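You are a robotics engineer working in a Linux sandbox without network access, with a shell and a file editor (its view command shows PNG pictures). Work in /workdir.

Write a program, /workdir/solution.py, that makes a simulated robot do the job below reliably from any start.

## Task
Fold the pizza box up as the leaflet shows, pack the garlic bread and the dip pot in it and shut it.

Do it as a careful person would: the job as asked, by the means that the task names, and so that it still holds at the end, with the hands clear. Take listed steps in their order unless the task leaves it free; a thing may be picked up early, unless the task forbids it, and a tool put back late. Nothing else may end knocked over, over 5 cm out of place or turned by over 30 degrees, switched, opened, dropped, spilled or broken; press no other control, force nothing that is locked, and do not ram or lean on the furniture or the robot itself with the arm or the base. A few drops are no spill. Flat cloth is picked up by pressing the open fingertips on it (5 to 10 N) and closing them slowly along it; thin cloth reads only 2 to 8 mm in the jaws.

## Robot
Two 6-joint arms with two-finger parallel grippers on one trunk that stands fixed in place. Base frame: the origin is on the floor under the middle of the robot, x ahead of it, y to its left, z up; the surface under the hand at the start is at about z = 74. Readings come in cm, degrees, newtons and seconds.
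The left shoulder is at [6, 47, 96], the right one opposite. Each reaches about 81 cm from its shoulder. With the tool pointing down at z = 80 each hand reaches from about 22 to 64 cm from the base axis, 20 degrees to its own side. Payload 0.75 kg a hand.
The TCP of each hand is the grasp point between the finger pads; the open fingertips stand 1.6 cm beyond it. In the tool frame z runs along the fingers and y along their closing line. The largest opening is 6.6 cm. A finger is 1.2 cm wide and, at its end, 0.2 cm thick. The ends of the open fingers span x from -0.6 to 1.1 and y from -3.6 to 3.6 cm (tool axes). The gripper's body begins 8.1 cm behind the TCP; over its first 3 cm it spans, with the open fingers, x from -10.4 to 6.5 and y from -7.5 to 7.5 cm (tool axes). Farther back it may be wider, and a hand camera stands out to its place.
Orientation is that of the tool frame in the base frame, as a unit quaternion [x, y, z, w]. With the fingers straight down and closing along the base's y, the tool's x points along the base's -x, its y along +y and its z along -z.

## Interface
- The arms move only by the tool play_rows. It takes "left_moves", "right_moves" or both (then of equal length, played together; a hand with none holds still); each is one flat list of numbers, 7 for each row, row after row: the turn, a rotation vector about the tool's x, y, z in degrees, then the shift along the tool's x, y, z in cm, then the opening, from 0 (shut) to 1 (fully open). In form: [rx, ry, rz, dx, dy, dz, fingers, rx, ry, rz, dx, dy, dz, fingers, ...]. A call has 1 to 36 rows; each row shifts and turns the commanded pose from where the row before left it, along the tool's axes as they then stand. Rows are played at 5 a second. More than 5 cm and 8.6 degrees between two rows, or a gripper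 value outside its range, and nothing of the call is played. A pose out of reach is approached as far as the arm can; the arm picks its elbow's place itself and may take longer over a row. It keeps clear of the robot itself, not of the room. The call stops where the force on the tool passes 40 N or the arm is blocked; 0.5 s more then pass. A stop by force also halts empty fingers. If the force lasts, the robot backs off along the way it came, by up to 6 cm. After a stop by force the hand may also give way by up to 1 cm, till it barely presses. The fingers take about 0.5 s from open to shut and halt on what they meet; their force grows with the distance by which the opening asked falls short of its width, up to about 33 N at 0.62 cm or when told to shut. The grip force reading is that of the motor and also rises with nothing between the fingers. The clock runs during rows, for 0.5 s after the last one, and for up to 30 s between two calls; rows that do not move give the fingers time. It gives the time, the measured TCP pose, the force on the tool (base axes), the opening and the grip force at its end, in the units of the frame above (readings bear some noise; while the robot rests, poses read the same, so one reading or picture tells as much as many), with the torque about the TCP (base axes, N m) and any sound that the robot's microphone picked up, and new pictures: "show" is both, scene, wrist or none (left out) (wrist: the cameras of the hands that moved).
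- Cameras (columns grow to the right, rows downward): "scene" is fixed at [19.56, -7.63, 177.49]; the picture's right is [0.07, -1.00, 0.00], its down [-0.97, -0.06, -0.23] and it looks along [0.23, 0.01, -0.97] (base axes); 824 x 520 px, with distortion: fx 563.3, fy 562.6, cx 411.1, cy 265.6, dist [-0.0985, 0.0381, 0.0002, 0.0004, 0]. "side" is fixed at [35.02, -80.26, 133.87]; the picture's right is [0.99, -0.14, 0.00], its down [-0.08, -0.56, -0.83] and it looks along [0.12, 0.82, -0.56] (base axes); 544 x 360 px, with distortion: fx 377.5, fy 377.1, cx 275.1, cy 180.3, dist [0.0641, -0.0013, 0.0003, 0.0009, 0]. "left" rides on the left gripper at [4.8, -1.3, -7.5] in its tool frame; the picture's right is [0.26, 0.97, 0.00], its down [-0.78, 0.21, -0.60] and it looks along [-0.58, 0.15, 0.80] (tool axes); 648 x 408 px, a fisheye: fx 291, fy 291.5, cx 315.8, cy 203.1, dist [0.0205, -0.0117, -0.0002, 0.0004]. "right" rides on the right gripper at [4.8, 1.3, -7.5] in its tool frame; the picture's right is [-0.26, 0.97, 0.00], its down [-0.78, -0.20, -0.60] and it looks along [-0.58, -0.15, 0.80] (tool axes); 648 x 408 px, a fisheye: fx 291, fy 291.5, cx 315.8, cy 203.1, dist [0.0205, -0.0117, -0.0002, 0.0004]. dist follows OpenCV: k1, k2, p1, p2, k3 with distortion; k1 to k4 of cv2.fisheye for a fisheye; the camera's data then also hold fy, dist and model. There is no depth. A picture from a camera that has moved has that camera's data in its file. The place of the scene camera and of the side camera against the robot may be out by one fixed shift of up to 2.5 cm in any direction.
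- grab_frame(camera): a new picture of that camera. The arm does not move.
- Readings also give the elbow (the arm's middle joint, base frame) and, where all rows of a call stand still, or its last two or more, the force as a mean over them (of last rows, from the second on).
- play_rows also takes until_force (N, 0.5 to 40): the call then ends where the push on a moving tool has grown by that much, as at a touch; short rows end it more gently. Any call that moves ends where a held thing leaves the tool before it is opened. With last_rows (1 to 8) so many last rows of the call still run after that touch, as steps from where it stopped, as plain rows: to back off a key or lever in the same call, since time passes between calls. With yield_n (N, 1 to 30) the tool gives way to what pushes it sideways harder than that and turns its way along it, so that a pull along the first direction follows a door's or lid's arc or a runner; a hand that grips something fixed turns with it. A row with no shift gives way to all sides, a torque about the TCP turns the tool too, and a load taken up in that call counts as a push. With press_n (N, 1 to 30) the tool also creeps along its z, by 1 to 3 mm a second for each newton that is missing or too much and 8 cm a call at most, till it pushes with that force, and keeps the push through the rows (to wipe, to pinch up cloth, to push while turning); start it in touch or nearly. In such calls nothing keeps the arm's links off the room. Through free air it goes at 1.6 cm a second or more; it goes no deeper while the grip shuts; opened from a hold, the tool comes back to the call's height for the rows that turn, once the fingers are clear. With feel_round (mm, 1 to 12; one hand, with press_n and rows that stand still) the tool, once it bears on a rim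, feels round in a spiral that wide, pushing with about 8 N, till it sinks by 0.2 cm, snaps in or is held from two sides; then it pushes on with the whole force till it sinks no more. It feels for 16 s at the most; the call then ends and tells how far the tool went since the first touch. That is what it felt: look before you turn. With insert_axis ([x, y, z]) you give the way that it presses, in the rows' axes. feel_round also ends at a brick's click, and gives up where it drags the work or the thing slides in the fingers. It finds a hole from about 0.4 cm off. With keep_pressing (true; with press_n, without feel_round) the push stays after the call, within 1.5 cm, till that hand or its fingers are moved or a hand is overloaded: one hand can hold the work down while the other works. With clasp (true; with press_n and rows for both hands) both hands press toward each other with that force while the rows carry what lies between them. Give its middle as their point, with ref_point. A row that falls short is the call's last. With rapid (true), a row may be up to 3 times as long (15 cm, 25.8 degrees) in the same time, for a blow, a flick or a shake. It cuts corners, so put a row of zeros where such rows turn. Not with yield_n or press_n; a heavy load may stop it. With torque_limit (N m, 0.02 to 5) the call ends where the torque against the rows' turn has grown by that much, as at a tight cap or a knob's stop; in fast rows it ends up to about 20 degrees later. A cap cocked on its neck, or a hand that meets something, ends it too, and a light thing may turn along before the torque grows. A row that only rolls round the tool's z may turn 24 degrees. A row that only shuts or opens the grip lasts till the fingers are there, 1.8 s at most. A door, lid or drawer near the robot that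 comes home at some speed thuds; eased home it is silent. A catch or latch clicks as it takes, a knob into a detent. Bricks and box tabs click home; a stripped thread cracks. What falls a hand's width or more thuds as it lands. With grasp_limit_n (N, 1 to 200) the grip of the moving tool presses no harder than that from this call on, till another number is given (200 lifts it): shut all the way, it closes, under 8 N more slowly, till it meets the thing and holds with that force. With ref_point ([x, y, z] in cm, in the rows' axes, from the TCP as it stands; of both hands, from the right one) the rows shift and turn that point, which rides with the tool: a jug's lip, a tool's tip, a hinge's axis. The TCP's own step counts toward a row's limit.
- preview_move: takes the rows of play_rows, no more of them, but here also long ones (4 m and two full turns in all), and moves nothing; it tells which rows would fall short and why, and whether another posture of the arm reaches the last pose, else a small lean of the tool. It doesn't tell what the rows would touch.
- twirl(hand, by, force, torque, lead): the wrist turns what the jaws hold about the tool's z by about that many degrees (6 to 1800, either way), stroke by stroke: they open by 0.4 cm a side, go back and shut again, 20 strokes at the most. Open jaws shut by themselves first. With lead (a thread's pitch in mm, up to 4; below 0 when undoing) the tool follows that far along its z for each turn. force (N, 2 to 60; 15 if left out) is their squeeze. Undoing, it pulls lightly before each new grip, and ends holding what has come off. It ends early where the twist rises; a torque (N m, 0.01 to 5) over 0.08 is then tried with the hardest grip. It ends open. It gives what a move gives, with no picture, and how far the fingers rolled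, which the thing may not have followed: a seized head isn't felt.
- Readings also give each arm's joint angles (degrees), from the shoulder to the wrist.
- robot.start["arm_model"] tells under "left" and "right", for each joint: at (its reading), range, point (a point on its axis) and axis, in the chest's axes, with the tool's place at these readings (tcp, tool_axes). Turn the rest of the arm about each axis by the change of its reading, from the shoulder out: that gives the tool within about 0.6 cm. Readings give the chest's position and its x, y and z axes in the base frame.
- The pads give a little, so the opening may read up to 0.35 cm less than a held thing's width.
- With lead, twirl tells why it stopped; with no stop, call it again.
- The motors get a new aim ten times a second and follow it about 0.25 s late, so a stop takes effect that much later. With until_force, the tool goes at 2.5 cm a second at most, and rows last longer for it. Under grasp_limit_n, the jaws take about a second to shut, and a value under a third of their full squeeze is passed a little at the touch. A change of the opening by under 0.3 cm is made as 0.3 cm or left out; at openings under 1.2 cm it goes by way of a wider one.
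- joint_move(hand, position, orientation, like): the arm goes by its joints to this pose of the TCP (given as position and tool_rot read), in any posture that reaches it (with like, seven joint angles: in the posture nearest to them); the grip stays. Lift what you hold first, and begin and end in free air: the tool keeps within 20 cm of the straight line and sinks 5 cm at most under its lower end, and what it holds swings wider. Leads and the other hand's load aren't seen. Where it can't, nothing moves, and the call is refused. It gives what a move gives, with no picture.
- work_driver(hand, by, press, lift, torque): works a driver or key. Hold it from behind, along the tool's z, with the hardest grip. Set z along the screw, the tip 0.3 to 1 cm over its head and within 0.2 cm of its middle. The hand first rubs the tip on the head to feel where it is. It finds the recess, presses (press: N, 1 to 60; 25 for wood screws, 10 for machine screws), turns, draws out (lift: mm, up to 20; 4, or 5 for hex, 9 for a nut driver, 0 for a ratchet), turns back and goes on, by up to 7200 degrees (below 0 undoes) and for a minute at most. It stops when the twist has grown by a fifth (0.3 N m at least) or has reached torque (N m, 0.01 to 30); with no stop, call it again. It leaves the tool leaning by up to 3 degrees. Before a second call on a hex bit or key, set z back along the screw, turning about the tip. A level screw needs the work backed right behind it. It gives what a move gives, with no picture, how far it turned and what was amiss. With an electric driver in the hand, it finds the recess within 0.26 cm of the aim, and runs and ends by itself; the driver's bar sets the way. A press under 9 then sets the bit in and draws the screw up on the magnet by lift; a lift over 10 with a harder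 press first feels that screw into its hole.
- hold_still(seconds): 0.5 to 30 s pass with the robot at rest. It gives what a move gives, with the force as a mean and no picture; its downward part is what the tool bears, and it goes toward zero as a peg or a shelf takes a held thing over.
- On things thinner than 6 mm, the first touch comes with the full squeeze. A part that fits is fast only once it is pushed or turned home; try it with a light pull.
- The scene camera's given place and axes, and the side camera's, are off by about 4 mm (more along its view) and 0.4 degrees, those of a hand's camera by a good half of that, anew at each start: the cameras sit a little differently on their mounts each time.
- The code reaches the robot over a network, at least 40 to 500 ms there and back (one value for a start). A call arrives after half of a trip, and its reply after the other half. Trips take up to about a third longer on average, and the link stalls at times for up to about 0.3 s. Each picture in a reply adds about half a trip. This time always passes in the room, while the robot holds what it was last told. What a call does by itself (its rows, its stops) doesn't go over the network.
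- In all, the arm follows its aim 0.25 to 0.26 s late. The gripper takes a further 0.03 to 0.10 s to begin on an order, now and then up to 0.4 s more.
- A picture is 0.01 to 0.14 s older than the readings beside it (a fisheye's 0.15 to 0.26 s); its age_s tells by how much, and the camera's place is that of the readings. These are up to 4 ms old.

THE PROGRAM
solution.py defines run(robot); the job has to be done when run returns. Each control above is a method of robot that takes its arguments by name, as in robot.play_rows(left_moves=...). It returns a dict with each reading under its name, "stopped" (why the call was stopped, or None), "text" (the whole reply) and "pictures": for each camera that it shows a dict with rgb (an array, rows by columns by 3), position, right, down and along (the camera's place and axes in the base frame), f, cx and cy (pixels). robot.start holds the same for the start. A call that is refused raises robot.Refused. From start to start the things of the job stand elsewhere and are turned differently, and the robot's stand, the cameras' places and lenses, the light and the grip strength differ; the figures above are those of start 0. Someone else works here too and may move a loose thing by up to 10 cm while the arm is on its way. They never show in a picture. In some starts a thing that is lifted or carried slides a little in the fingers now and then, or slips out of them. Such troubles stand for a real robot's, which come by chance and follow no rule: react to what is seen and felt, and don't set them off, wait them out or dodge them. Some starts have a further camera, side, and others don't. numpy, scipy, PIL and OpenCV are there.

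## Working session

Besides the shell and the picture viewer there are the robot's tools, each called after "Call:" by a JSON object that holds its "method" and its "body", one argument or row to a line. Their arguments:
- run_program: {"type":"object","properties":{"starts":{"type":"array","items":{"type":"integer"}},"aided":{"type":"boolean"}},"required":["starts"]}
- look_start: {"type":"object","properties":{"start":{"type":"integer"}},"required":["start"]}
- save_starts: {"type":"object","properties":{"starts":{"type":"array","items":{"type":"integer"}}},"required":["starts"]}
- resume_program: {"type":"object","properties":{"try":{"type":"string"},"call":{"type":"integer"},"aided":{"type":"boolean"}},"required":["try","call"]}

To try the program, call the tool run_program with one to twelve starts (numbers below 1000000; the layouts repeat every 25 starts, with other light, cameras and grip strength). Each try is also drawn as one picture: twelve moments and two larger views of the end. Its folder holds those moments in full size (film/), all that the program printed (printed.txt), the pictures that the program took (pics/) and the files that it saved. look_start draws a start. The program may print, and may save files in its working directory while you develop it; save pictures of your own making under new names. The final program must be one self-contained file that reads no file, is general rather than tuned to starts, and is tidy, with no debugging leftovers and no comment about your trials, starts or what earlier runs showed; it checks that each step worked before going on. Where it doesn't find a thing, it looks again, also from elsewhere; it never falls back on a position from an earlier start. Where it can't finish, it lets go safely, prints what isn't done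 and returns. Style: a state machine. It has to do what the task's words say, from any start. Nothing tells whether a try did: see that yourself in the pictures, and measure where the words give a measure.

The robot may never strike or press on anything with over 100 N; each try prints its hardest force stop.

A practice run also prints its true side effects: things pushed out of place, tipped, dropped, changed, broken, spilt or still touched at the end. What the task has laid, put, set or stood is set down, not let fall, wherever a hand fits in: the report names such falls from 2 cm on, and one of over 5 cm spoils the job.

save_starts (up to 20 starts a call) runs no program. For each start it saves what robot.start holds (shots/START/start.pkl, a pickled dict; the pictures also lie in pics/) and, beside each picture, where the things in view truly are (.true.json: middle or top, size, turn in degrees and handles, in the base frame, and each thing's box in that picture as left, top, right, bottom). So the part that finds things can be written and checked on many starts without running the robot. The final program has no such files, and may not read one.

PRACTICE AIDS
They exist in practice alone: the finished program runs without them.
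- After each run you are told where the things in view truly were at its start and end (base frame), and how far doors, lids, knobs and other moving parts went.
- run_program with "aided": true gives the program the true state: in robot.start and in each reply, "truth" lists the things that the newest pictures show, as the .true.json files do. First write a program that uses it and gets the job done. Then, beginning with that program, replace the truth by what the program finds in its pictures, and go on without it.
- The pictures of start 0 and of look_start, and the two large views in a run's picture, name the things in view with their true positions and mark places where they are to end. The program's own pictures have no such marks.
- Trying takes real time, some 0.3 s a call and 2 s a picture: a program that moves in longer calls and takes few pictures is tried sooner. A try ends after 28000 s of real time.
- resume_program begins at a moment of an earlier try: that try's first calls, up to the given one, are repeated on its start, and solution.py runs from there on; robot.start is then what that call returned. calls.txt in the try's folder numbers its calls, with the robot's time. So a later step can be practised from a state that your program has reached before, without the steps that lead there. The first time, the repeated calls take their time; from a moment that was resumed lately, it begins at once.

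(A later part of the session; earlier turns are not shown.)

Call:
{"method": "resume_program", "body": {
  "try": "082_start1",
  "call": 151,
  "aided": true
}}

```text
start 1: the program ran to its end; ended at 413 s after 36 calls; force stops 1, the hardest at 40 N; side effects: pizza box is still touched; pizza box inner is still touched; picture: runs/090_start1/film.png
truly, at the start (base frame, cm): pizza box middle [38.6, -1.4, 74.1], turned 7.0 degrees; garlic bread middle [56.6, 39.3, 75.2], turned 115.0 degrees; pizza box inside top [38.5, -1.2, 74.3], turned 7.0 degrees; dip pot middle [41.4, -38.5, 75.1], turned 73.0 degrees; pizza box back wall middle [37.0, 10.6, 74.1], turned to -0.0 degrees (shut 90.0, open 0.0); pizza box left back ear middle [25.5, 9.0, 74.1], turned to 0.0 degrees (shut 90.0, open 0.0); pizza box lid middle [35.5, 22.1, 74.1], turned to 0.0 degrees (shut 90.0, open 0.0); pizza box left lid wing middle [24.9, 21.1, 74.1], turned to 0.0 degrees (shut 90.0, open 0.0); pizza box right back ear middle [48.5, 12.1, 74.1], turned to 0.0 degrees (shut 90.0, open 0.0); pizza box left side middle [27.0, -2.9, 74.1], turned to 0.0 degrees (shut 90.0, open 0.0); pizza box left front ear middle [28.7, -15.1, 74.1], turned to -0.0 degrees (shut 90.0, open 0.0); pizza box right lid wing middle [46.0, 23.8, 74.1], turned to 0.0 degrees (shut 90.0, open 0.0); pizza box front wall middle [40.1, -13.4, 74.1], turned to -0.0 degrees (shut 90.0, open 0.0); pizza box wall top middle [40.5, -16.2, 74.1], turned to -0.0 degrees (shut 90.0, open 0.0); pizza box inner wall middle [40.9, -18.9, 74.1], turned to 0.0 degrees (shut 90.0, open 0.0); pizza box right side middle [50.1, 0.1, 74.1], turned to 0.0 degrees (shut 90.0, open 0.0)
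truly, at the end (base frame, cm): pizza box middle [34.6, 4.6, 74.1], turned -1.0 degrees; garlic bread middle [56.6, 39.3, 75.2], turned 115.0 degrees; pizza box inside top [34.6, 4.7, 74.3], turned -1.0 degrees; dip pot middle [41.4, -38.5, 75.1], turned 73.0 degrees; pizza box inner wall middle [34.5, -3.2, 79.1], turned to -0.8 degrees (shut 90.0, open 0.0); pizza box wall top middle [34.5, -6.0, 78.9], turned to 100.8 degrees (shut 90.0, open 0.0); pizza box front wall middle [34.5, -5.7, 76.5], turned to 75.4 degrees (shut 90.0, open 0.0); pizza box back wall middle [34.7, 16.7, 74.1], turned to 0.0 degrees (shut 90.0, open 0.0); pizza box right back ear middle [41.0, 14.1, 76.6], turned to 83.8 degrees (shut 90.0, open 0.0); pizza box right front ear middle [40.7, -4.9, 76.6], turned to 88.9 degrees (shut 90.0, open 0.0); pizza box left front ear middle [28.3, -4.8, 76.6], turned to 88.9 degrees (shut 90.0, open 0.0); pizza box left back ear middle [28.3, 14.2, 76.6], turned to 85.1 degrees (shut 90.0, open 0.0); pizza box right side middle [43.7, 4.5, 76.6], turned to 90.5 degrees (shut 90.0, open 0.0); pizza box left side middle [25.4, 4.6, 76.6], turned to 90.1 degrees (shut 90.0, open 0.0); pizza box lid middle [34.8, 28.3, 74.2], turned to -0.0 degrees (shut 90.0, open 0.0); pizza box right lid wing middle [45.4, 28.5, 74.2], turned to 0.1 degrees (shut 90.0, open 0.0)
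truly, parts that move: pizza box back wall turns from 90 (shut) to 0 (open) degrees: -0 at the start, -0 to -0 on the way, 0 at the end; pizza box left back ear turns from 90 (shut) to 0 (open) degrees: 0 at the start, 0 to 85.2 on the way, 85.1 at the end; pizza box lid turns from 90 (shut) to 0 (open) degrees: 0 at the start, 0 to 0 on the way, -0 at the end; pizza box left lid wing turns from 90 (shut) to 0 (open) degrees: 0 at the start, 0 to 0 on the way, 0 at the end; pizza box right back ear turns from 90 (shut) to 0 (open) degrees: 0 at the start, 0 to 83.9 on the way, 83.8 at the end; pizza box left side turns from 90 (shut) to 0 (open) degrees: 0 at the start, 0 to 90.7 on the way, 90.1 at the end; pizza box left front ear turns from 90 (shut) to 0 (open) degrees: -0 at the start, -0 to 105.5 on the way, 88.9 at the end; pizza box right lid wing turns from 90 (shut) to 0 (open) degrees: 0 at the start, 0 to 0.1 on the way, 0.1 at the end
[ -0.24 -10.15   6.84] [ -9. -11.   4.] [34.75  4.11 -1.  ]
   167 a76 grip 0.2 w 3.92 76 84 2 88 88 85 86 [-0.07 -8.37  6.55] [ -9. -13.   9.] [34.75  4.11 -1.  ]
   168 a88 grip 0.1 w 4.84 90 90 0 104 102 89 89 [ 0.13 -6.75  6.79] [ -9. -10.  17.] [34.75  4.11 -1.  ]
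   169 a89 grip 0.0 w 5.36 91 93 -1 106 103 90 90 [ 0.09 -6.55  6.9 ] [-11. -17.  29.] [34.85  4.21 -1.  ]
   172 flat grip 0.8 w 4.72 76 98 2 89 89 90 90 [ 0.13 -7.57  5.28] [ -9. -18.   9.] [34.85  4.21 -1.  ]
CKPT flat 172
   173 e12 F5 grip 2.1 w 5.12 76 100 -0 90 89 90 90 [ 0.48 -7.39  5.27] [ 4.  4. 23.] [34.85  4.21 -1.  ]
   174 e12 F9 grip 2.3 w 5.12 76 101 -2 90 89 90 90 [ 0.38 -7.43  5.18] [-0. -2. 28.] [34.85  4.21 -1.  ]
   175 e12 F13 grip 1.7 w 5.08 76 102 -2 90 89 90 90 [ 0.38 -7.43  5.18] [ -4. -10.  30.] [34.85  4.21 -1.  ]
   176 e12 F16 grip 1.0 w 5.04 76 102 -4 90 89 90 90 [ 0.38 -7.43  5.18] [ -6. -13.  31.] [34.85  4.21 -1.  ]
   177 e12 F16 grip 1.5 w 5.04 76 102 -4 89 89 90 90 [ 0.42 -7.38  5.23] [ -6. -14.  32.] [34.85  4.21 -1.  ]
   178 e12 F16 grip 1.9 w 5.04 76 102 -4 89 89 90 90 [ 0.4  -7.41  5.23] [ -5. -11.  33.] [34.85  4.21 -1.  ]
   179 e12 F16 grip 2.0 w 5.08 75 102 -4 89 89 90 90 [ 0.4  -7.41  5.23] [ -6. -12.  32.] [34.85  4.21 -1.  ]
   180 e12 F16 grip 1.1 w 5.08 75 102 -4 89 89 90 90 [ 0.48 -7.46  5.23] [ -5. -11.  33.] [34.85  4.21 -1.  ]
   181 e12 F16 grip 1.5 w 5.08 75 102 -4 89 89 90 90 [ 0.48 -7.46  5.23] [ -6. -11.  33.] [34.85  4.21 -1.  ]
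   182 e12 F16 grip 2.0 w 5.08 75 103 -4 89 89 90 90 [ 0.46 -7.5   5.23] [-4. -9. 33.] [34.85  4.21 -1.  ]
   183 e12 F16 grip 1.5 w 5.08 75 103 -4 89 89 90 90 [ 0.46 -7.5   5.23] [-3. -9. 33.] [34.85  4.21 -1.  ]
   184 e12 F16 grip 1.9 w 5.12 75 103 -4 89 89 90 90 [ 0.46 -7.5   5.23] [-4. -9. 33.] [34.85  4.21 -1.  ]
   185 e12 F16 grip 2.1 w 5.12 75 103 -4 89 89 90 90 [ 0.46 -7.5   5.23] [-3. -8. 34.] [34.85  4.21 -1.  ]
   186 e12 F16 grip 1.9 w 5.12 75 103 -4 89 89 90 90 [ 0.49 -7.44  5.27] [-3. -8. 33.] [34.85  4.21 -1.  ]
   TEXT 187 stops so far: 1, the hardest at 40 N
   TEXT 187 stopped in row 3 (right hand): the force on the tool passed its limit at 40 N (the readings are from after the stop); the commanded pose is now the measured one
stopped: stopped in row 3 (right hand): the force on the tool passed its limit at 40 N (the readings are from after the stop); the commanded pose is now the measured one
FAILED the robot stopped
front=75 top=101 ns=90 nfe=89 nbe=85 fs=90 ffe=89 fbe=84 @34.9,4.2,-1
```

```bash
cd /workdir; ls; wc -l src/*.py dev/*.py
```

```text
__pycache__
common.py
dev
fit9.pkl
ld.py
m1.png
mk.sh
o1.py
o2.py
o3.py
o4.py
o5.py
o6.py
o7.py
o8.py
o9.py
off.py
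offl.py
pics
runs
shots
sim
solution.py
src
start0
    71 src/a_geom.py
   239 src/b_arm.py
   237 src/c_see.py
    64 src/d_box.py
   147 src/f_act.py
    26 dev/a3.py
    37 dev/a4.py
    33 dev/a5.py
    11 dev/al.py
    34 dev/clear.py
     8 dev/e1.py
    19 dev/e2.py
    29 dev/e3.py
    23 dev/e4.py
    22 dev/e5.py
    17 dev/e6.py
    57 dev/f0.py
    66 dev/f1.py
    56 dev/fit0.py
    51 dev/g0.py
    60 dev/g1.py
    51 dev/g2.py
    45 dev/g3.py
    42 dev/g4.py
    40 dev/h0.py
    24 dev/h1.py
   124 dev/lib.py
     7 dev/r.py
    32 dev/t0.py
    54 dev/tools.py
    21 dev/x1.py
    21 dev/x10.py
    18 dev/x11.py
    11 dev/x12.py
    22 dev/x13.py
    17 dev/x14.py
    14 dev/x15.py
    12 dev/x16.py
    25 dev/x17.py
     8 dev/x18.py
    19 dev/x2.py
    21 dev/x3.py
    17 dev/x4.py
    27 dev/x5.py
    26 dev/x6.py
    14 dev/x7.py
    14 dev/x8.py
    22 dev/x9.py
    29 dev/y1.py
    22 dev/y2.py
    27 dev/y3.py
    22 dev/y4.py
    24 dev/y5.py
    44 dev/y6.py
  2223 total
```

```bash
cd /workdir; cat src/a_geom.py src/b_arm.py
```

```text
"""Folds the pizza box, packs the garlic bread and the dip pot in it and shuts it.

Lengths are in cm, angles in degrees, forces in N.
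"""
import re

import cv2
import numpy as np
from scipy.ndimage import map_coordinates
from scipy.optimize import least_squares
from scipy.spatial.transform import Rotation

X, Y, Z = np.eye(3)
HANDS = ("left", "right")
TABLE = 74.0
OPENING = 6.6
TIP = np.array([0.36, 0.0, 1.69])    # middle of the fingers' ends, in tool axes
TIP_HALF_WIDTH = 0.52


class Failed(Exception):
    """A step could not be done."""


# ---------------------------------------------------------------- geometry

def unit(v):
    v = np.asarray(v, float)
    return v / np.linalg.norm(v)


def cross(a, b):
    return np.array([a[1] * b[2] - a[2] * b[1], a[2] * b[0] - a[0] * b[2], a[0] * b[1] - a[1] * b[0]])


def turn(vector):
    """Rotation matrix of a rotation vector."""
    return cv2.Rodrigues(np.radians(np.asarray(vector, float)))[0]


def turn_vector(matrix):
    return np.degrees(Rotation.from_matrix(matrix).as_rotvec())


def sin(angle):
    return np.sin(np.radians(angle))


def cos(angle):
    return np.cos(np.radians(angle))


def tan(angle):
    return np.tan(np.radians(angle))


def tool_axes(z, x):
    """Tool orientation with the fingers along z and the hand camera towards x."""
    z = unit(z)
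    x = unit(x - np.dot(x, z) * z)
    return np.stack([x, cross(z, x), z], 1)


def leaning(angle, way, x):
    """Fingers down, with the gripper's body leaning the given way."""
    return tool_axes(-Z - tan(angle) * unit(way), x)


DOWN = tool_axes(-Z, -X)


# ---------------------------------------------------------------- arms

JOINTS = [0, 1, 3, 4, 5, 6]                                   # the entries of a joint reading that move
STIFFNESS = np.radians([165.0, 180.0, 380.0, 42.0, 110.0, 20.0])   # N m per degree
FRICTION = np.array([0.15, 0.43, 0.40, 0.20, 0.30, 0.24])     # lag of an unloaded joint
FRICTION_PER_LOAD = np.array([0.0, 0.09, 0.0, 0.0, 0.0, 0.0])
SAG_PER_LOAD = np.array([0.0, -0.18, -0.11, -1.0, -0.4, 0.0])


class Kinematics:
    def __init__(self, model, chest):
        self.zero = np.array(model["at"])[JOINTS]
        self.points = np.array(model["point"])[JOINTS] + chest
        self.axes = np.array([unit(model["axis"][j]) for j in JOINTS])
        self.limits = np.array(model["range"])[JOINTS]
        self.tcp = np.array(model["tcp"]) + chest
        self.tool = Rotation.from_matrix(np.array(model["tool_axes"]).T).as_matrix()

    def chain(self, q):
        """TCP, tool axes, and a point and the axis of each joint."""
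        R, t, points, axes = np.eye(3), np.zeros(3), [], []
        for axis, point, change in zip(self.axes, self.points, q - self.zero):
            points.append(R @ point + t)
            axes.append(R @ axis)
            S = turn(axis * change)
            t, R = t + R @ (point - S @ point), R @ S
        return R @ self.tcp + t, R @ self.tool, np.array(points), np.array(axes)

    def pose(self, q):
        return self.chain(q)[:2]

    def solve(self, p, R, q):
        """Joint angles near q for a TCP pose, or None."""
        for _ in range(40):
            at, S, points, axes = self.chain(q)
            error = np.r_[p - at, 20 * np.radians(turn_vector(R @ S.T))]
            if np.linalg.norm(error) < 0.003:
                inside = np.all((q > self.limits[:, 0] + 1) & (q < self.limits[:, 1] - 1))
                return q if inside else None
            J = np.c_[np.cross(axes, at - points), 20 * axes].T
            step = np.degrees(np.linalg.solve(J.T @ J + 0.05 * np.eye(6), J.T @ error))
            q = q + step * min(1.0, 15 / np.abs(step).max())
        return None

    def torques(self, q, force):
        """Joint torques of the arm's own weight, and those that give a force at the fingertips."""
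        p, R, points, axes = self.chain(q)
        masses = (((points[1] + points[2]) / 2, 7.8, 2), ((points[2] + points[4]) / 2, 6.9, 3), (p - 11 * R[:, 2], 8.8, 6))
        weight = np.zeros(6)
        for place, newtons, carried in masses:
            weight[:carried] -= newtons * np.cross(axes, place - points)[:carried, 2] / 100
        return weight, np.cross(axes, p + R @ TIP - points) @ force / 100


class Pose:
    """A goal of a hand: where the middle of the fingertips is, the tool axes, the opening and the push."""

    def __init__(self, tip, R, width, force=(0, 0, 0)):
        self.tip, self.R, self.width, self.force = np.asarray(tip, float), R, width, np.asarray(force, float)

    def but(self, by=(0, 0, 0), **changes):
        fields = dict(tip=self.tip + by, R=self.R, width=self.width, force=self.force)
        return Pose(**{**fields, **changes})

    def towards(self, other, t):
        R = self.R @ turn(t * turn_vector(self.R.T @ other.R))
        return Pose(self.tip + t * (other.tip - self.tip), R, self.width + t * (other.width - self.width),
                    self.force + t * (other.force - self.force))


class Arm:
    """One arm: takes true fingertip poses and makes up for joint offsets, sag and friction."""

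    def __init__(self, name, start):
        self.name = name
        self.side = 1 if name == "left" else -1
        self.kin = Kinematics(start["arm_model"][name], np.array(start["chest position"]))
        self.offset = np.zeros(6)        # true joint angles less their readings
        self.trim = np.zeros((2, 6))     # learnt extra lag, running backwards and forwards
        self.way = np.ones(6)
        self.read(start)
        self.rest()

    def read(self, reply):
        self.q = np.array(reply[self.name + "_joint angles"])[JOINTS]
        self.width = reply[self.name + "_gripper_width"]
        self.reading = (np.array(reply[self.name + "_position"]),
                        Rotation.from_quat(reply[self.name + "_tool_rot"]).as_matrix())

    def rest(self):
        """Take the present place as goal and command."""
        self.command, self.aim, self.sent, self.goal = self.reading, self.q, self.q, self.now()

    def now(self):
        p, R = self.kin.pose(self.q + self.offset)
        return Pose(p + R @ TIP, R, self.width)

    def joints_for(self, pose, near):
        q = self.kin.solve(pose.tip - pose.R @ TIP, pose.R, near + self.offset)
        return None if q is None else q - self.offset

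    def lag(self, q, way, force):
        """How far the command must lead the joints."""
        weight, push = self.kin.torques(q, force)
        friction = (FRICTION + FRICTION_PER_LOAD * np.abs(weight)) * way + (self.trim[1] - self.trim[0]) * way / 2
        return friction + SAG_PER_LOAD * weight + self.trim.mean(0) + push / STIFFNESS

    def strained(self, q, force):
        """Joint angles with the little that a push moves them on."""
        return q + 0.25 * self.kin.torques(q, force)[1] / STIFFNESS

    def path(self, waypoints, step, swing):
        poses, last = [], self.goal
        for goal in waypoints:
            size = max(np.linalg.norm(goal.tip - last.tip) / step, np.linalg.norm(turn_vector(last.R.T @ goal.R)) / swing)
            n = max(1, int(np.ceil(size - 1e-6)))
            poses += [last.towards(goal, (i + 1) / n) for i in range(n)]
            last = goal
        return poses

    def plan(self, poses):
        """For each pose: itself, its joint angles, the joints' directions and the angles to ask for."""
        rows, q, way, turned_at = [], self.aim, self.way, self.strained(self.aim, self.goal.force)
        for pose in poses:
            q = self.joints_for(pose, q)
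            if q is None:
                raise Failed(f"the {self.name} hand does not reach {np.round(pose.tip, 1)}")
            at = self.strained(q, pose.force)
            way = np.where((at - turned_at) * way < -0.08, -way, way)
            turned_at = np.where((at - turned_at) * way > 0, at, turned_at)
            rows.append((pose, q, way, q + self.lag(q, way, pose.force)))
        return rows

    def learn(self, before):
        """After a move through free air: note how far each joint that moved has lagged."""
        moved = (self.q - before) * self.way > 0.25
        surprise = np.clip(self.sent - self.q - self.lag(self.aim, self.way, np.zeros(3)), -0.8, 0.8)
        gain = np.array([0.5, 0.8, 0.7, 0.4, 0.4, 0.4])
        for row, sign in enumerate((-1, 1)):
            self.trim[row] += moved * gain * surprise * np.where(self.way == sign, 1.0, 0.3)


class Rig:
    """Both arms and the cameras."""

    def __init__(self, robot):
        self.robot = robot
        self.arms = {name: Arm(name, robot.start) for name in HANDS}
        self.cameras = list(robot.start["pictures"])
        self.heard = ""

    def take(self, reply):
        for arm in self.arms.values():
            arm.read(reply)
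        self.heard += reply["text"]
        return reply

    def jump(self, arm, pose):
        """Go by the joints; this also tells the exact commanded pose."""
        p = pose.tip - pose.R @ TIP
        self.take(self.robot.joint_move(hand=arm.name, position=p.tolist(),
                                        orientation=Rotation.from_matrix(pose.R).as_quat().tolist()))
        arm.rest()
        arm.command, arm.goal.width = (p, pose.R), arm.width

    def move(self, paths, step=3.5, swing=7.5, free=False, **options):
        """Play the waypoints of one or both arms together. False if the robot stopped on the way."""
        plans = {arm: arm.plan(arm.path(way, step, swing)) for arm, way in paths.items()}
        return self.play(plans, free, options)

    def play(self, plans, free, options):
        count = max(len(plan) for plan in plans.values())
        rows, commands = [], {arm: arm.command for arm in plans}
        for i in range(count):
            steps = {arm: plan[min(i, len(plan) - 1)] for arm, plan in plans.items()}
            ends = {arm: arm.kin.pose(step[3]) for arm, step in steps.items()}
            shifts = {arm: ends[arm][0] - commands[arm][0] for arm in plans}
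            turns = {arm: turn_vector(commands[arm][1].T @ ends[arm][1]) for arm in plans}
            parts = 1 + int(max(max(np.linalg.norm(shifts[a]) / 4.9, np.linalg.norm(turns[a]) / 8.5) for a in plans))
            for _ in range(parts):
                row = {}
                for arm, step in steps.items():
                    p, R = commands[arm]
                    opening = min(1.0, max(0.0, step[0].width / OPENING))
                    commands[arm] = (p + shifts[arm] / parts, R @ turn(turns[arm] / parts))
                    row[arm] = ([*(turns[arm] / parts), *(R.T @ shifts[arm] / parts), opening], step, commands[arm])
                rows.append(row)
        before = {arm: arm.q for arm in plans}
        for first in range(0, len(rows), 36):
            chunk = rows[first:first + 36]
            moves = {arm.name + "_moves": [float(v) for row in chunk for v in row[arm][0]] for arm in plans}
            reply = self.take(self.robot.play_rows(**moves, **options))
            stop = reply["stopped"] and re.search(r"row (\d+)", reply["stopped"])
            last = chunk[min(int(stop.group(1)), len(chunk)) - 1] if stop else chunk[-1]
            for arm in plans:
                (arm.goal, arm.aim, arm.way, arm.sent), arm.command = last[arm][1:]
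            if reply["stopped"] or "out of reach" in reply["text"]:
                self.stopped(reply["stopped"] or "out of reach")
                return False
        if free:
            for arm in plans:
                arm.learn(before[arm])
        return True

    def stopped(self, why):
        print("stopped:", why)
        if "reach" in why:
            raise Failed(why)
        for arm in self.arms.values():
            width = arm.goal.width
            arm.rest()
            arm.goal.width = width

    def settle(self, *arms, within=0.12):
        """In free air: correct what is left of the error."""
        for _ in range(3):
            plans = {}
            for arm in arms:
                if np.linalg.norm(arm.now().tip - arm.goal.tip) > within:
                    error = arm.aim - arm.q
                    way = np.where(np.abs(error) > 0.11, np.sign(error), arm.way)
                    sent = np.where(way == arm.way, arm.sent + error * (error * way > 0.06), arm.aim + arm.lag(arm.aim, way, np.zeros(3)))
                    plans[arm] = [(arm.goal, arm.aim, way, sent)]
            if not plans:
                break
            self.play(plans, True, {})

    def press(self, arm, force):
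        """Push from where the tool touches. Friction is only partly made up for: it counts toward the force stop."""
        way = 0.6 * np.sign(arm.kin.torques(arm.q, force)[1])
        goal = arm.now().but(force=force, width=arm.goal.width)
        rows = [(goal, arm.q, np.sign(way), arm.q + arm.lag(arm.q, way * k, force * k)) for k in (0.6, 1.0)]
        return self.play({arm: rows}, False, {})

    def picture(self, camera):
        picture = self.robot.grab_frame(camera=camera)["pictures"][camera]
        return View(camera, picture, self.arms.get(camera))
```

```bash
cd /workdir; cat src/d_box.py src/f_act.py
```

```text
# ---------------------------------------------------------------- the box

def both(half):
    return half + [(-u, v) for u, v in half[::-1]]


# Panel: its parent, a point of its crease, the way from the crease to its free edge, and its outline.
# All lie in the flat blank: u runs across it, away from the robot, and v from the base towards the lid.
PANELS = {
    "base": (None, None, None, both([(9.17, -9.65), (9.17, 9.65)])),
    "front": ("base", (0, -9.65), (0, -1), both([(9.17, -14.55), (9.17, -9.65)])),
    "top": ("front", (0, -14.55), (0, -1), both([(8.8, -15.24), (8.8, -14.55)])),
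    "inner": ("top", (0, -15.24), (0, -1), both([(8.65, -19.97), (8.8, -15.24)])),
    "back": ("base", (0, 9.65), (0, 1), both([(9.17, 9.65), (9.17, 14.55)])),
    "lid": ("back", (0, 14.55), (0, 1), both([(8.75, 14.55), (8.75, 32.87)])),
    "flap": ("lid", (0, 32.87), (0, 1), both([(8.14, 32.87), (7.24, 37.02)])),
}
SIDES = {"near": -1, "far": 1}
for _name, _s in SIDES.items():
    for _part, _parent, _crease, _way, _outline in (
            ("side", "base", (9.17, 0), (1, 0), [(9.17, -9.32), (14.04, -9.32), (14.04, 9.32), (9.17, 9.32)]),
            ("front ear", _name + " side", (11.7, -9.32), (0, -1),
             [(9.4, -15.35), (13.0, -15.35), (13.85, -13.5), (14.04, -9.32), (9.4, -9.32)]),
            ("back ear", _name + " side", (11.7, 9.32), (0, 1),
             [(9.4, 9.32), (14.04, 9.32), (13.85, 13.1), (13.0, 14.95), (9.4, 14.95)]),
            ("wing", "lid", (8.7, 24), (1, 0), [(8.7, 15.1), (10.9, 16.3), (12.84, 19.7), (12.84, 30.65), (8.7, 32.25)])):
        PANELS[f"{_name} {_part}"] = (_parent, (_s * _crease[0], _crease[1]), (_s * _way[0], _way[1]),
                                      [(_s * u, v) for u, v in _outline[::_s]])
CREASES = [name for name in PANELS if name != "base"]


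class Box:
    """Where the box lies and how far each crease is folded."""

    def __init__(self, place, angles=None):
        self.place = np.array(place, float)
        self.angles = {name: 0.0 for name in CREASES} | (angles or {})
        self.origin = np.array([place[0], place[1], TABLE])
        self.V = turn(Z * place[2]) @ Y
        self.U = cross(self.V, Z) * np.sign(self.V[1])
        self.axes = np.stack([self.U, self.V, Z], 1)
        self.frames = {"base": (self.axes, self.origin + CARD / 2 * Z)}

    def but(self, **angles):
        return Box(self.place, self.angles | {name.replace("_", " "): a for name, a in angles.items()})

    def at(self, u, v, height=0.0):
        return self.origin + self.axes @ [u, v, height]

    def local(self, points):
        return (points - self.origin) @ self.axes

    def frame(self, panel):
        """Axes and origin that carry a panel's flat coordinates to where it is now."""
        if panel not in self.frames:
            parent, crease, way, _ = PANELS[panel]
            R, t = self.frame(parent)
            S, p = turn(cross([*way, 0], Z) * self.angles[panel]), np.array([*crease, 0])
            self.frames[panel] = (R @ S, t + R @ (p - S @ p))
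        return self.frames[panel]

    def on(self, panel, points):
        R, t = self.frame(panel)
        return np.asarray(points, float) @ R.T + t
# ---------------------------------------------------------------- what the hands do to card

SHUT = 0.3                       # opening of the fingers when they serve as one peg
PEG_END = np.array([0.52, 0.37])  # half size of that peg's end along the tool's x and y
NO_PUSH = np.zeros(3)


def peg(R, towards):
    """Poses of the shut fingers, given by the place of their lower corner on the side 'towards'."""
    corner = PEG_END @ np.abs(towards @ R[:, :2]) * towards - PEG_END @ np.abs(R[2, :2]) * Z
    return lambda point, force=NO_PUSH: Pose(point - corner, R, SHUT, force)


def pad(R, towards, width):
    """Poses of the open fingers, given by the place of the lower corner of the pad that faces 'towards'."""
    across = R[:, 1] * np.sign(R[:, 1] @ towards)
    middle = across * width / 2 + (PEG_END[0] * abs(R[2, 0]) + 0.2 * max(0.0, across[2])) * Z
    return lambda point, force=NO_PUSH: Pose(point + middle, R, width, force)


class Hands:
    """The moves that the steps are made of."""

    def __init__(self, rig, box):
        self.rig, self.box = rig, box
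        left, right = rig.arms["left"], rig.arms["right"]
        self.aft, self.fore = (left, right) if box.V[1] > 0 else (right, left)

    def own(self, arm):
        """Along the box, towards the arm's own side."""
        return self.box.V if arm is self.aft else -self.box.V

    def other(self, arm):
        return self.fore if arm is self.aft else self.aft

    def go(self, arm, *poses, **options):
        self.together({arm: list(poses)}, **options)

    def together(self, paths, **options):
        if not self.rig.move(paths, **options):
            raise Failed("the robot stopped")

    def dwell(self, seconds):
        self.rig.take(self.rig.robot.hold_still(seconds=seconds))

    def over(self, arm, pose, height):
        """Waypoints to a pose: up, across and down."""
        start, top = arm.goal, TABLE + height
        return [start.but(Z * max(0.0, top - start.tip[2]), force=NO_PUSH), pose.but(Z * max(0.0, top - pose.tip[2])), pose]

    def travel(self, arm, pose, height=8):
        self.go(arm, *self.over(arm, pose, height), free=True)

    def park(self, *arms, height=10):
        self.together({arm: self.over(arm, Pose([32, arm.side * 32, TABLE + height + 6], DOWN, arm.goal.width), height)
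                       for arm in arms}, free=True)

    def stand(self, arm, point, R, force=16):
        """Hold card down on the table with the shut fingers."""
        pose = Pose(point + (CARD + 0.1) * Z, R, SHUT)
        self.travel(arm, pose.but(0.8 * Z))
        self.go(arm, pose, pose.but(force=-3 * Z), step=0.4)
        if not self.rig.press(arm, -force * Z):
            raise Failed("the robot stopped")

    def meet(self, arm, finger, hinge, out, length, push, height):
        """Run the fingertips along the table to a panel's edge. Returns the pose that pushes on it."""
        def at(reach, level, force=NO_PUSH):
            return finger(hinge + (length + reach) * out + level * Z, force)

        self.travel(arm, at(0.8, 0.6), height)
        rows = [at(0.8, 0), at(0.8, -0.1, -2 * Z), at(0.4, -0.1, -Z), at(0, -0.1, -Z)]
        if push:
            rows += [at(0, -0.1, -Z - 0.35 * push * out), at(0, -0.1, -4 * Z - 0.55 * push * out)]
        self.go(arm, *rows, step=0.4)
        return at(0, -0.1, -4 * Z - push * out)

    @staticmethod
    def rim(finger, hinge, out, length, angle, push, pull):
        """The fingertips at the rim of a panel that stands at the angle; they push towards the crease and pull round it."""
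        along, round_ = cos(angle) * out + sin(angle) * Z, cos(angle) * Z - sin(angle) * out
        point = (hinge + (length - np.interp(angle, [45, 90, 130], [0, 0.9, 0.7])) * along
                 + np.interp(angle, [45, 100], [-0.1, 0.15]) * Z - np.interp(angle, [0, 90], [0, 0.15]) * round_
                 + np.interp(angle, [45, 75, 100], [0, 0.5, 0]) * out)
        return finger(point, pull * min(1, angle / 12) * round_ - push * np.interp(angle, [20, 45, 90], [1, 0.5, 0]) * along)

    def pry(self, arm, finger, hinge, out, length, push=12, pull=8, upto=36, height=8):
        """Lift a panel off the table by the friction of the fingertips on its edge, and let it spring back."""
        first = self.meet(arm, finger, hinge, out, length, push, height)
        self.go(arm, first, first, *[self.rim(finger, hinge, out, length, a, push, pull * np.interp(a, [20, 36], [1, 0.6]))
                                     for a in [*np.linspace(0, upto, 7), upto]])
        self.go(arm, finger(hinge + (length + 1.5) * out + (length * sin(upto) + 0.3) * Z), step=1.5)

    def sweep(self, arm, finger, hinge, out, length, upto, last=4.5, height=2, push=6, wait=6, start=0):
        """Turn a panel that stands off the table up and over, and stay there till the crease has set."""
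        def at(angle, push, pull):
            return self.rim(finger, hinge, out, length, angle, push, pull)

        if start < 15:
            self.meet(arm, finger, hinge, out, length, 0, height)
        else:
            self.travel(arm, finger(hinge + (length + 1.2) * out + max(0.5, length * sin(start) - 1.2) * Z), height)
        angles = np.linspace(max(3, start - 10), upto, int((upto - start) / 8) + 1)
        self.go(arm, at(angles[0] - 2, push / 2, 0), *[at(a, push, np.interp(a, [upto - 14, upto], [4.5, last])) for a in angles])
        self.dwell(wait)
        self.go(arm, *[at(a, 0, 0) for a in np.linspace(upto - 10, 0.55 * upto, 5)], at(0.55 * upto, 0, 0).but(2.5 * out + 0.5 * Z), step=1.2)

    def relief(self, arm, point, most=25):
        """Lean towards the shoulder that keeps the arm from stretching, as a slope."""
        reach = (point - [6, 47 * arm.side, 0]) * [1, 1, 0]
        return unit(reach) * tan(np.clip((np.linalg.norm(reach) - 47) * 2.5, 0, most))

    def pinch_pose(self, arm, box, sign, v, width, lean=22):
        own = box.V if arm is self.aft else -box.V
        return Pose(box.at(sign * 9.17, v, 2.4), leaning(lean, own, own), width)

    def pinch(self, arm, sign, v):
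        """Take a standing side by its top."""
        pose = self.pinch_pose(arm, self.box, sign, v, 4.5)
        self.travel(arm, pose)
        self.go(arm, *[pose.but(width=w) for w in (3, 1.5, 0, 0)], grasp_limit_n=22)

    def carry(self, arm, sign, v, place):
        """Slide the box by the side that is held."""
        start, goal = self.box.place, np.asarray(place, float)
        boxes = [Box(start + t * (goal - start), self.box.angles) for t in np.linspace(0, 1, 5)]
        self.go(arm, *[self.pinch_pose(arm, box, sign, v, 0) for box in boxes], step=2, swing=5, free=True)
        self.box = boxes[-1]

    def let_go(self, arm, width=3.0):
        pose = arm.goal.but(width=width, force=NO_PUSH)
        self.go(arm, pose, pose, pose.but(6 * Z), grasp_limit_n=200)

    def fork(self, arm, hinge, up, flat, inward, radius, start, upto, hand, lean, height, pull=1.5):
        """Take a panel between the fingers from its end, turn it about its crease, wait, and let it spring back."""
        def at(angle, width=0.9, pull=0.0):
            along, round_ = cos(angle) * flat + sin(angle) * inward, cos(angle) * inward - sin(angle) * flat
            point = hinge + radius * along
            return Pose(point + 0.3 * round_ * min(1.0, pull), tool_axes(-up + along * lean(along, point), hand * along), width, pull * round_)

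        self.travel(arm, at(start, 5).but(5 * up), height)
        self.go(arm, at(start, 5), at(start, 2.5), at(start), at(start),
                *[at(a, pull=pull) for a in np.linspace(start + 5, upto, int((upto - start) / 11))], step=1.3)
        self.dwell(6)
        rest = 0.58 * upto
        self.go(arm, at(upto - 3, 1.3), *[at(a, w) for a, w in zip(np.linspace(upto - 15, rest, 5), (1.4, 1.6, 1.9, 2.2, 2.4))],
                at(rest, 2.4).but(5 * up), step=2)
```

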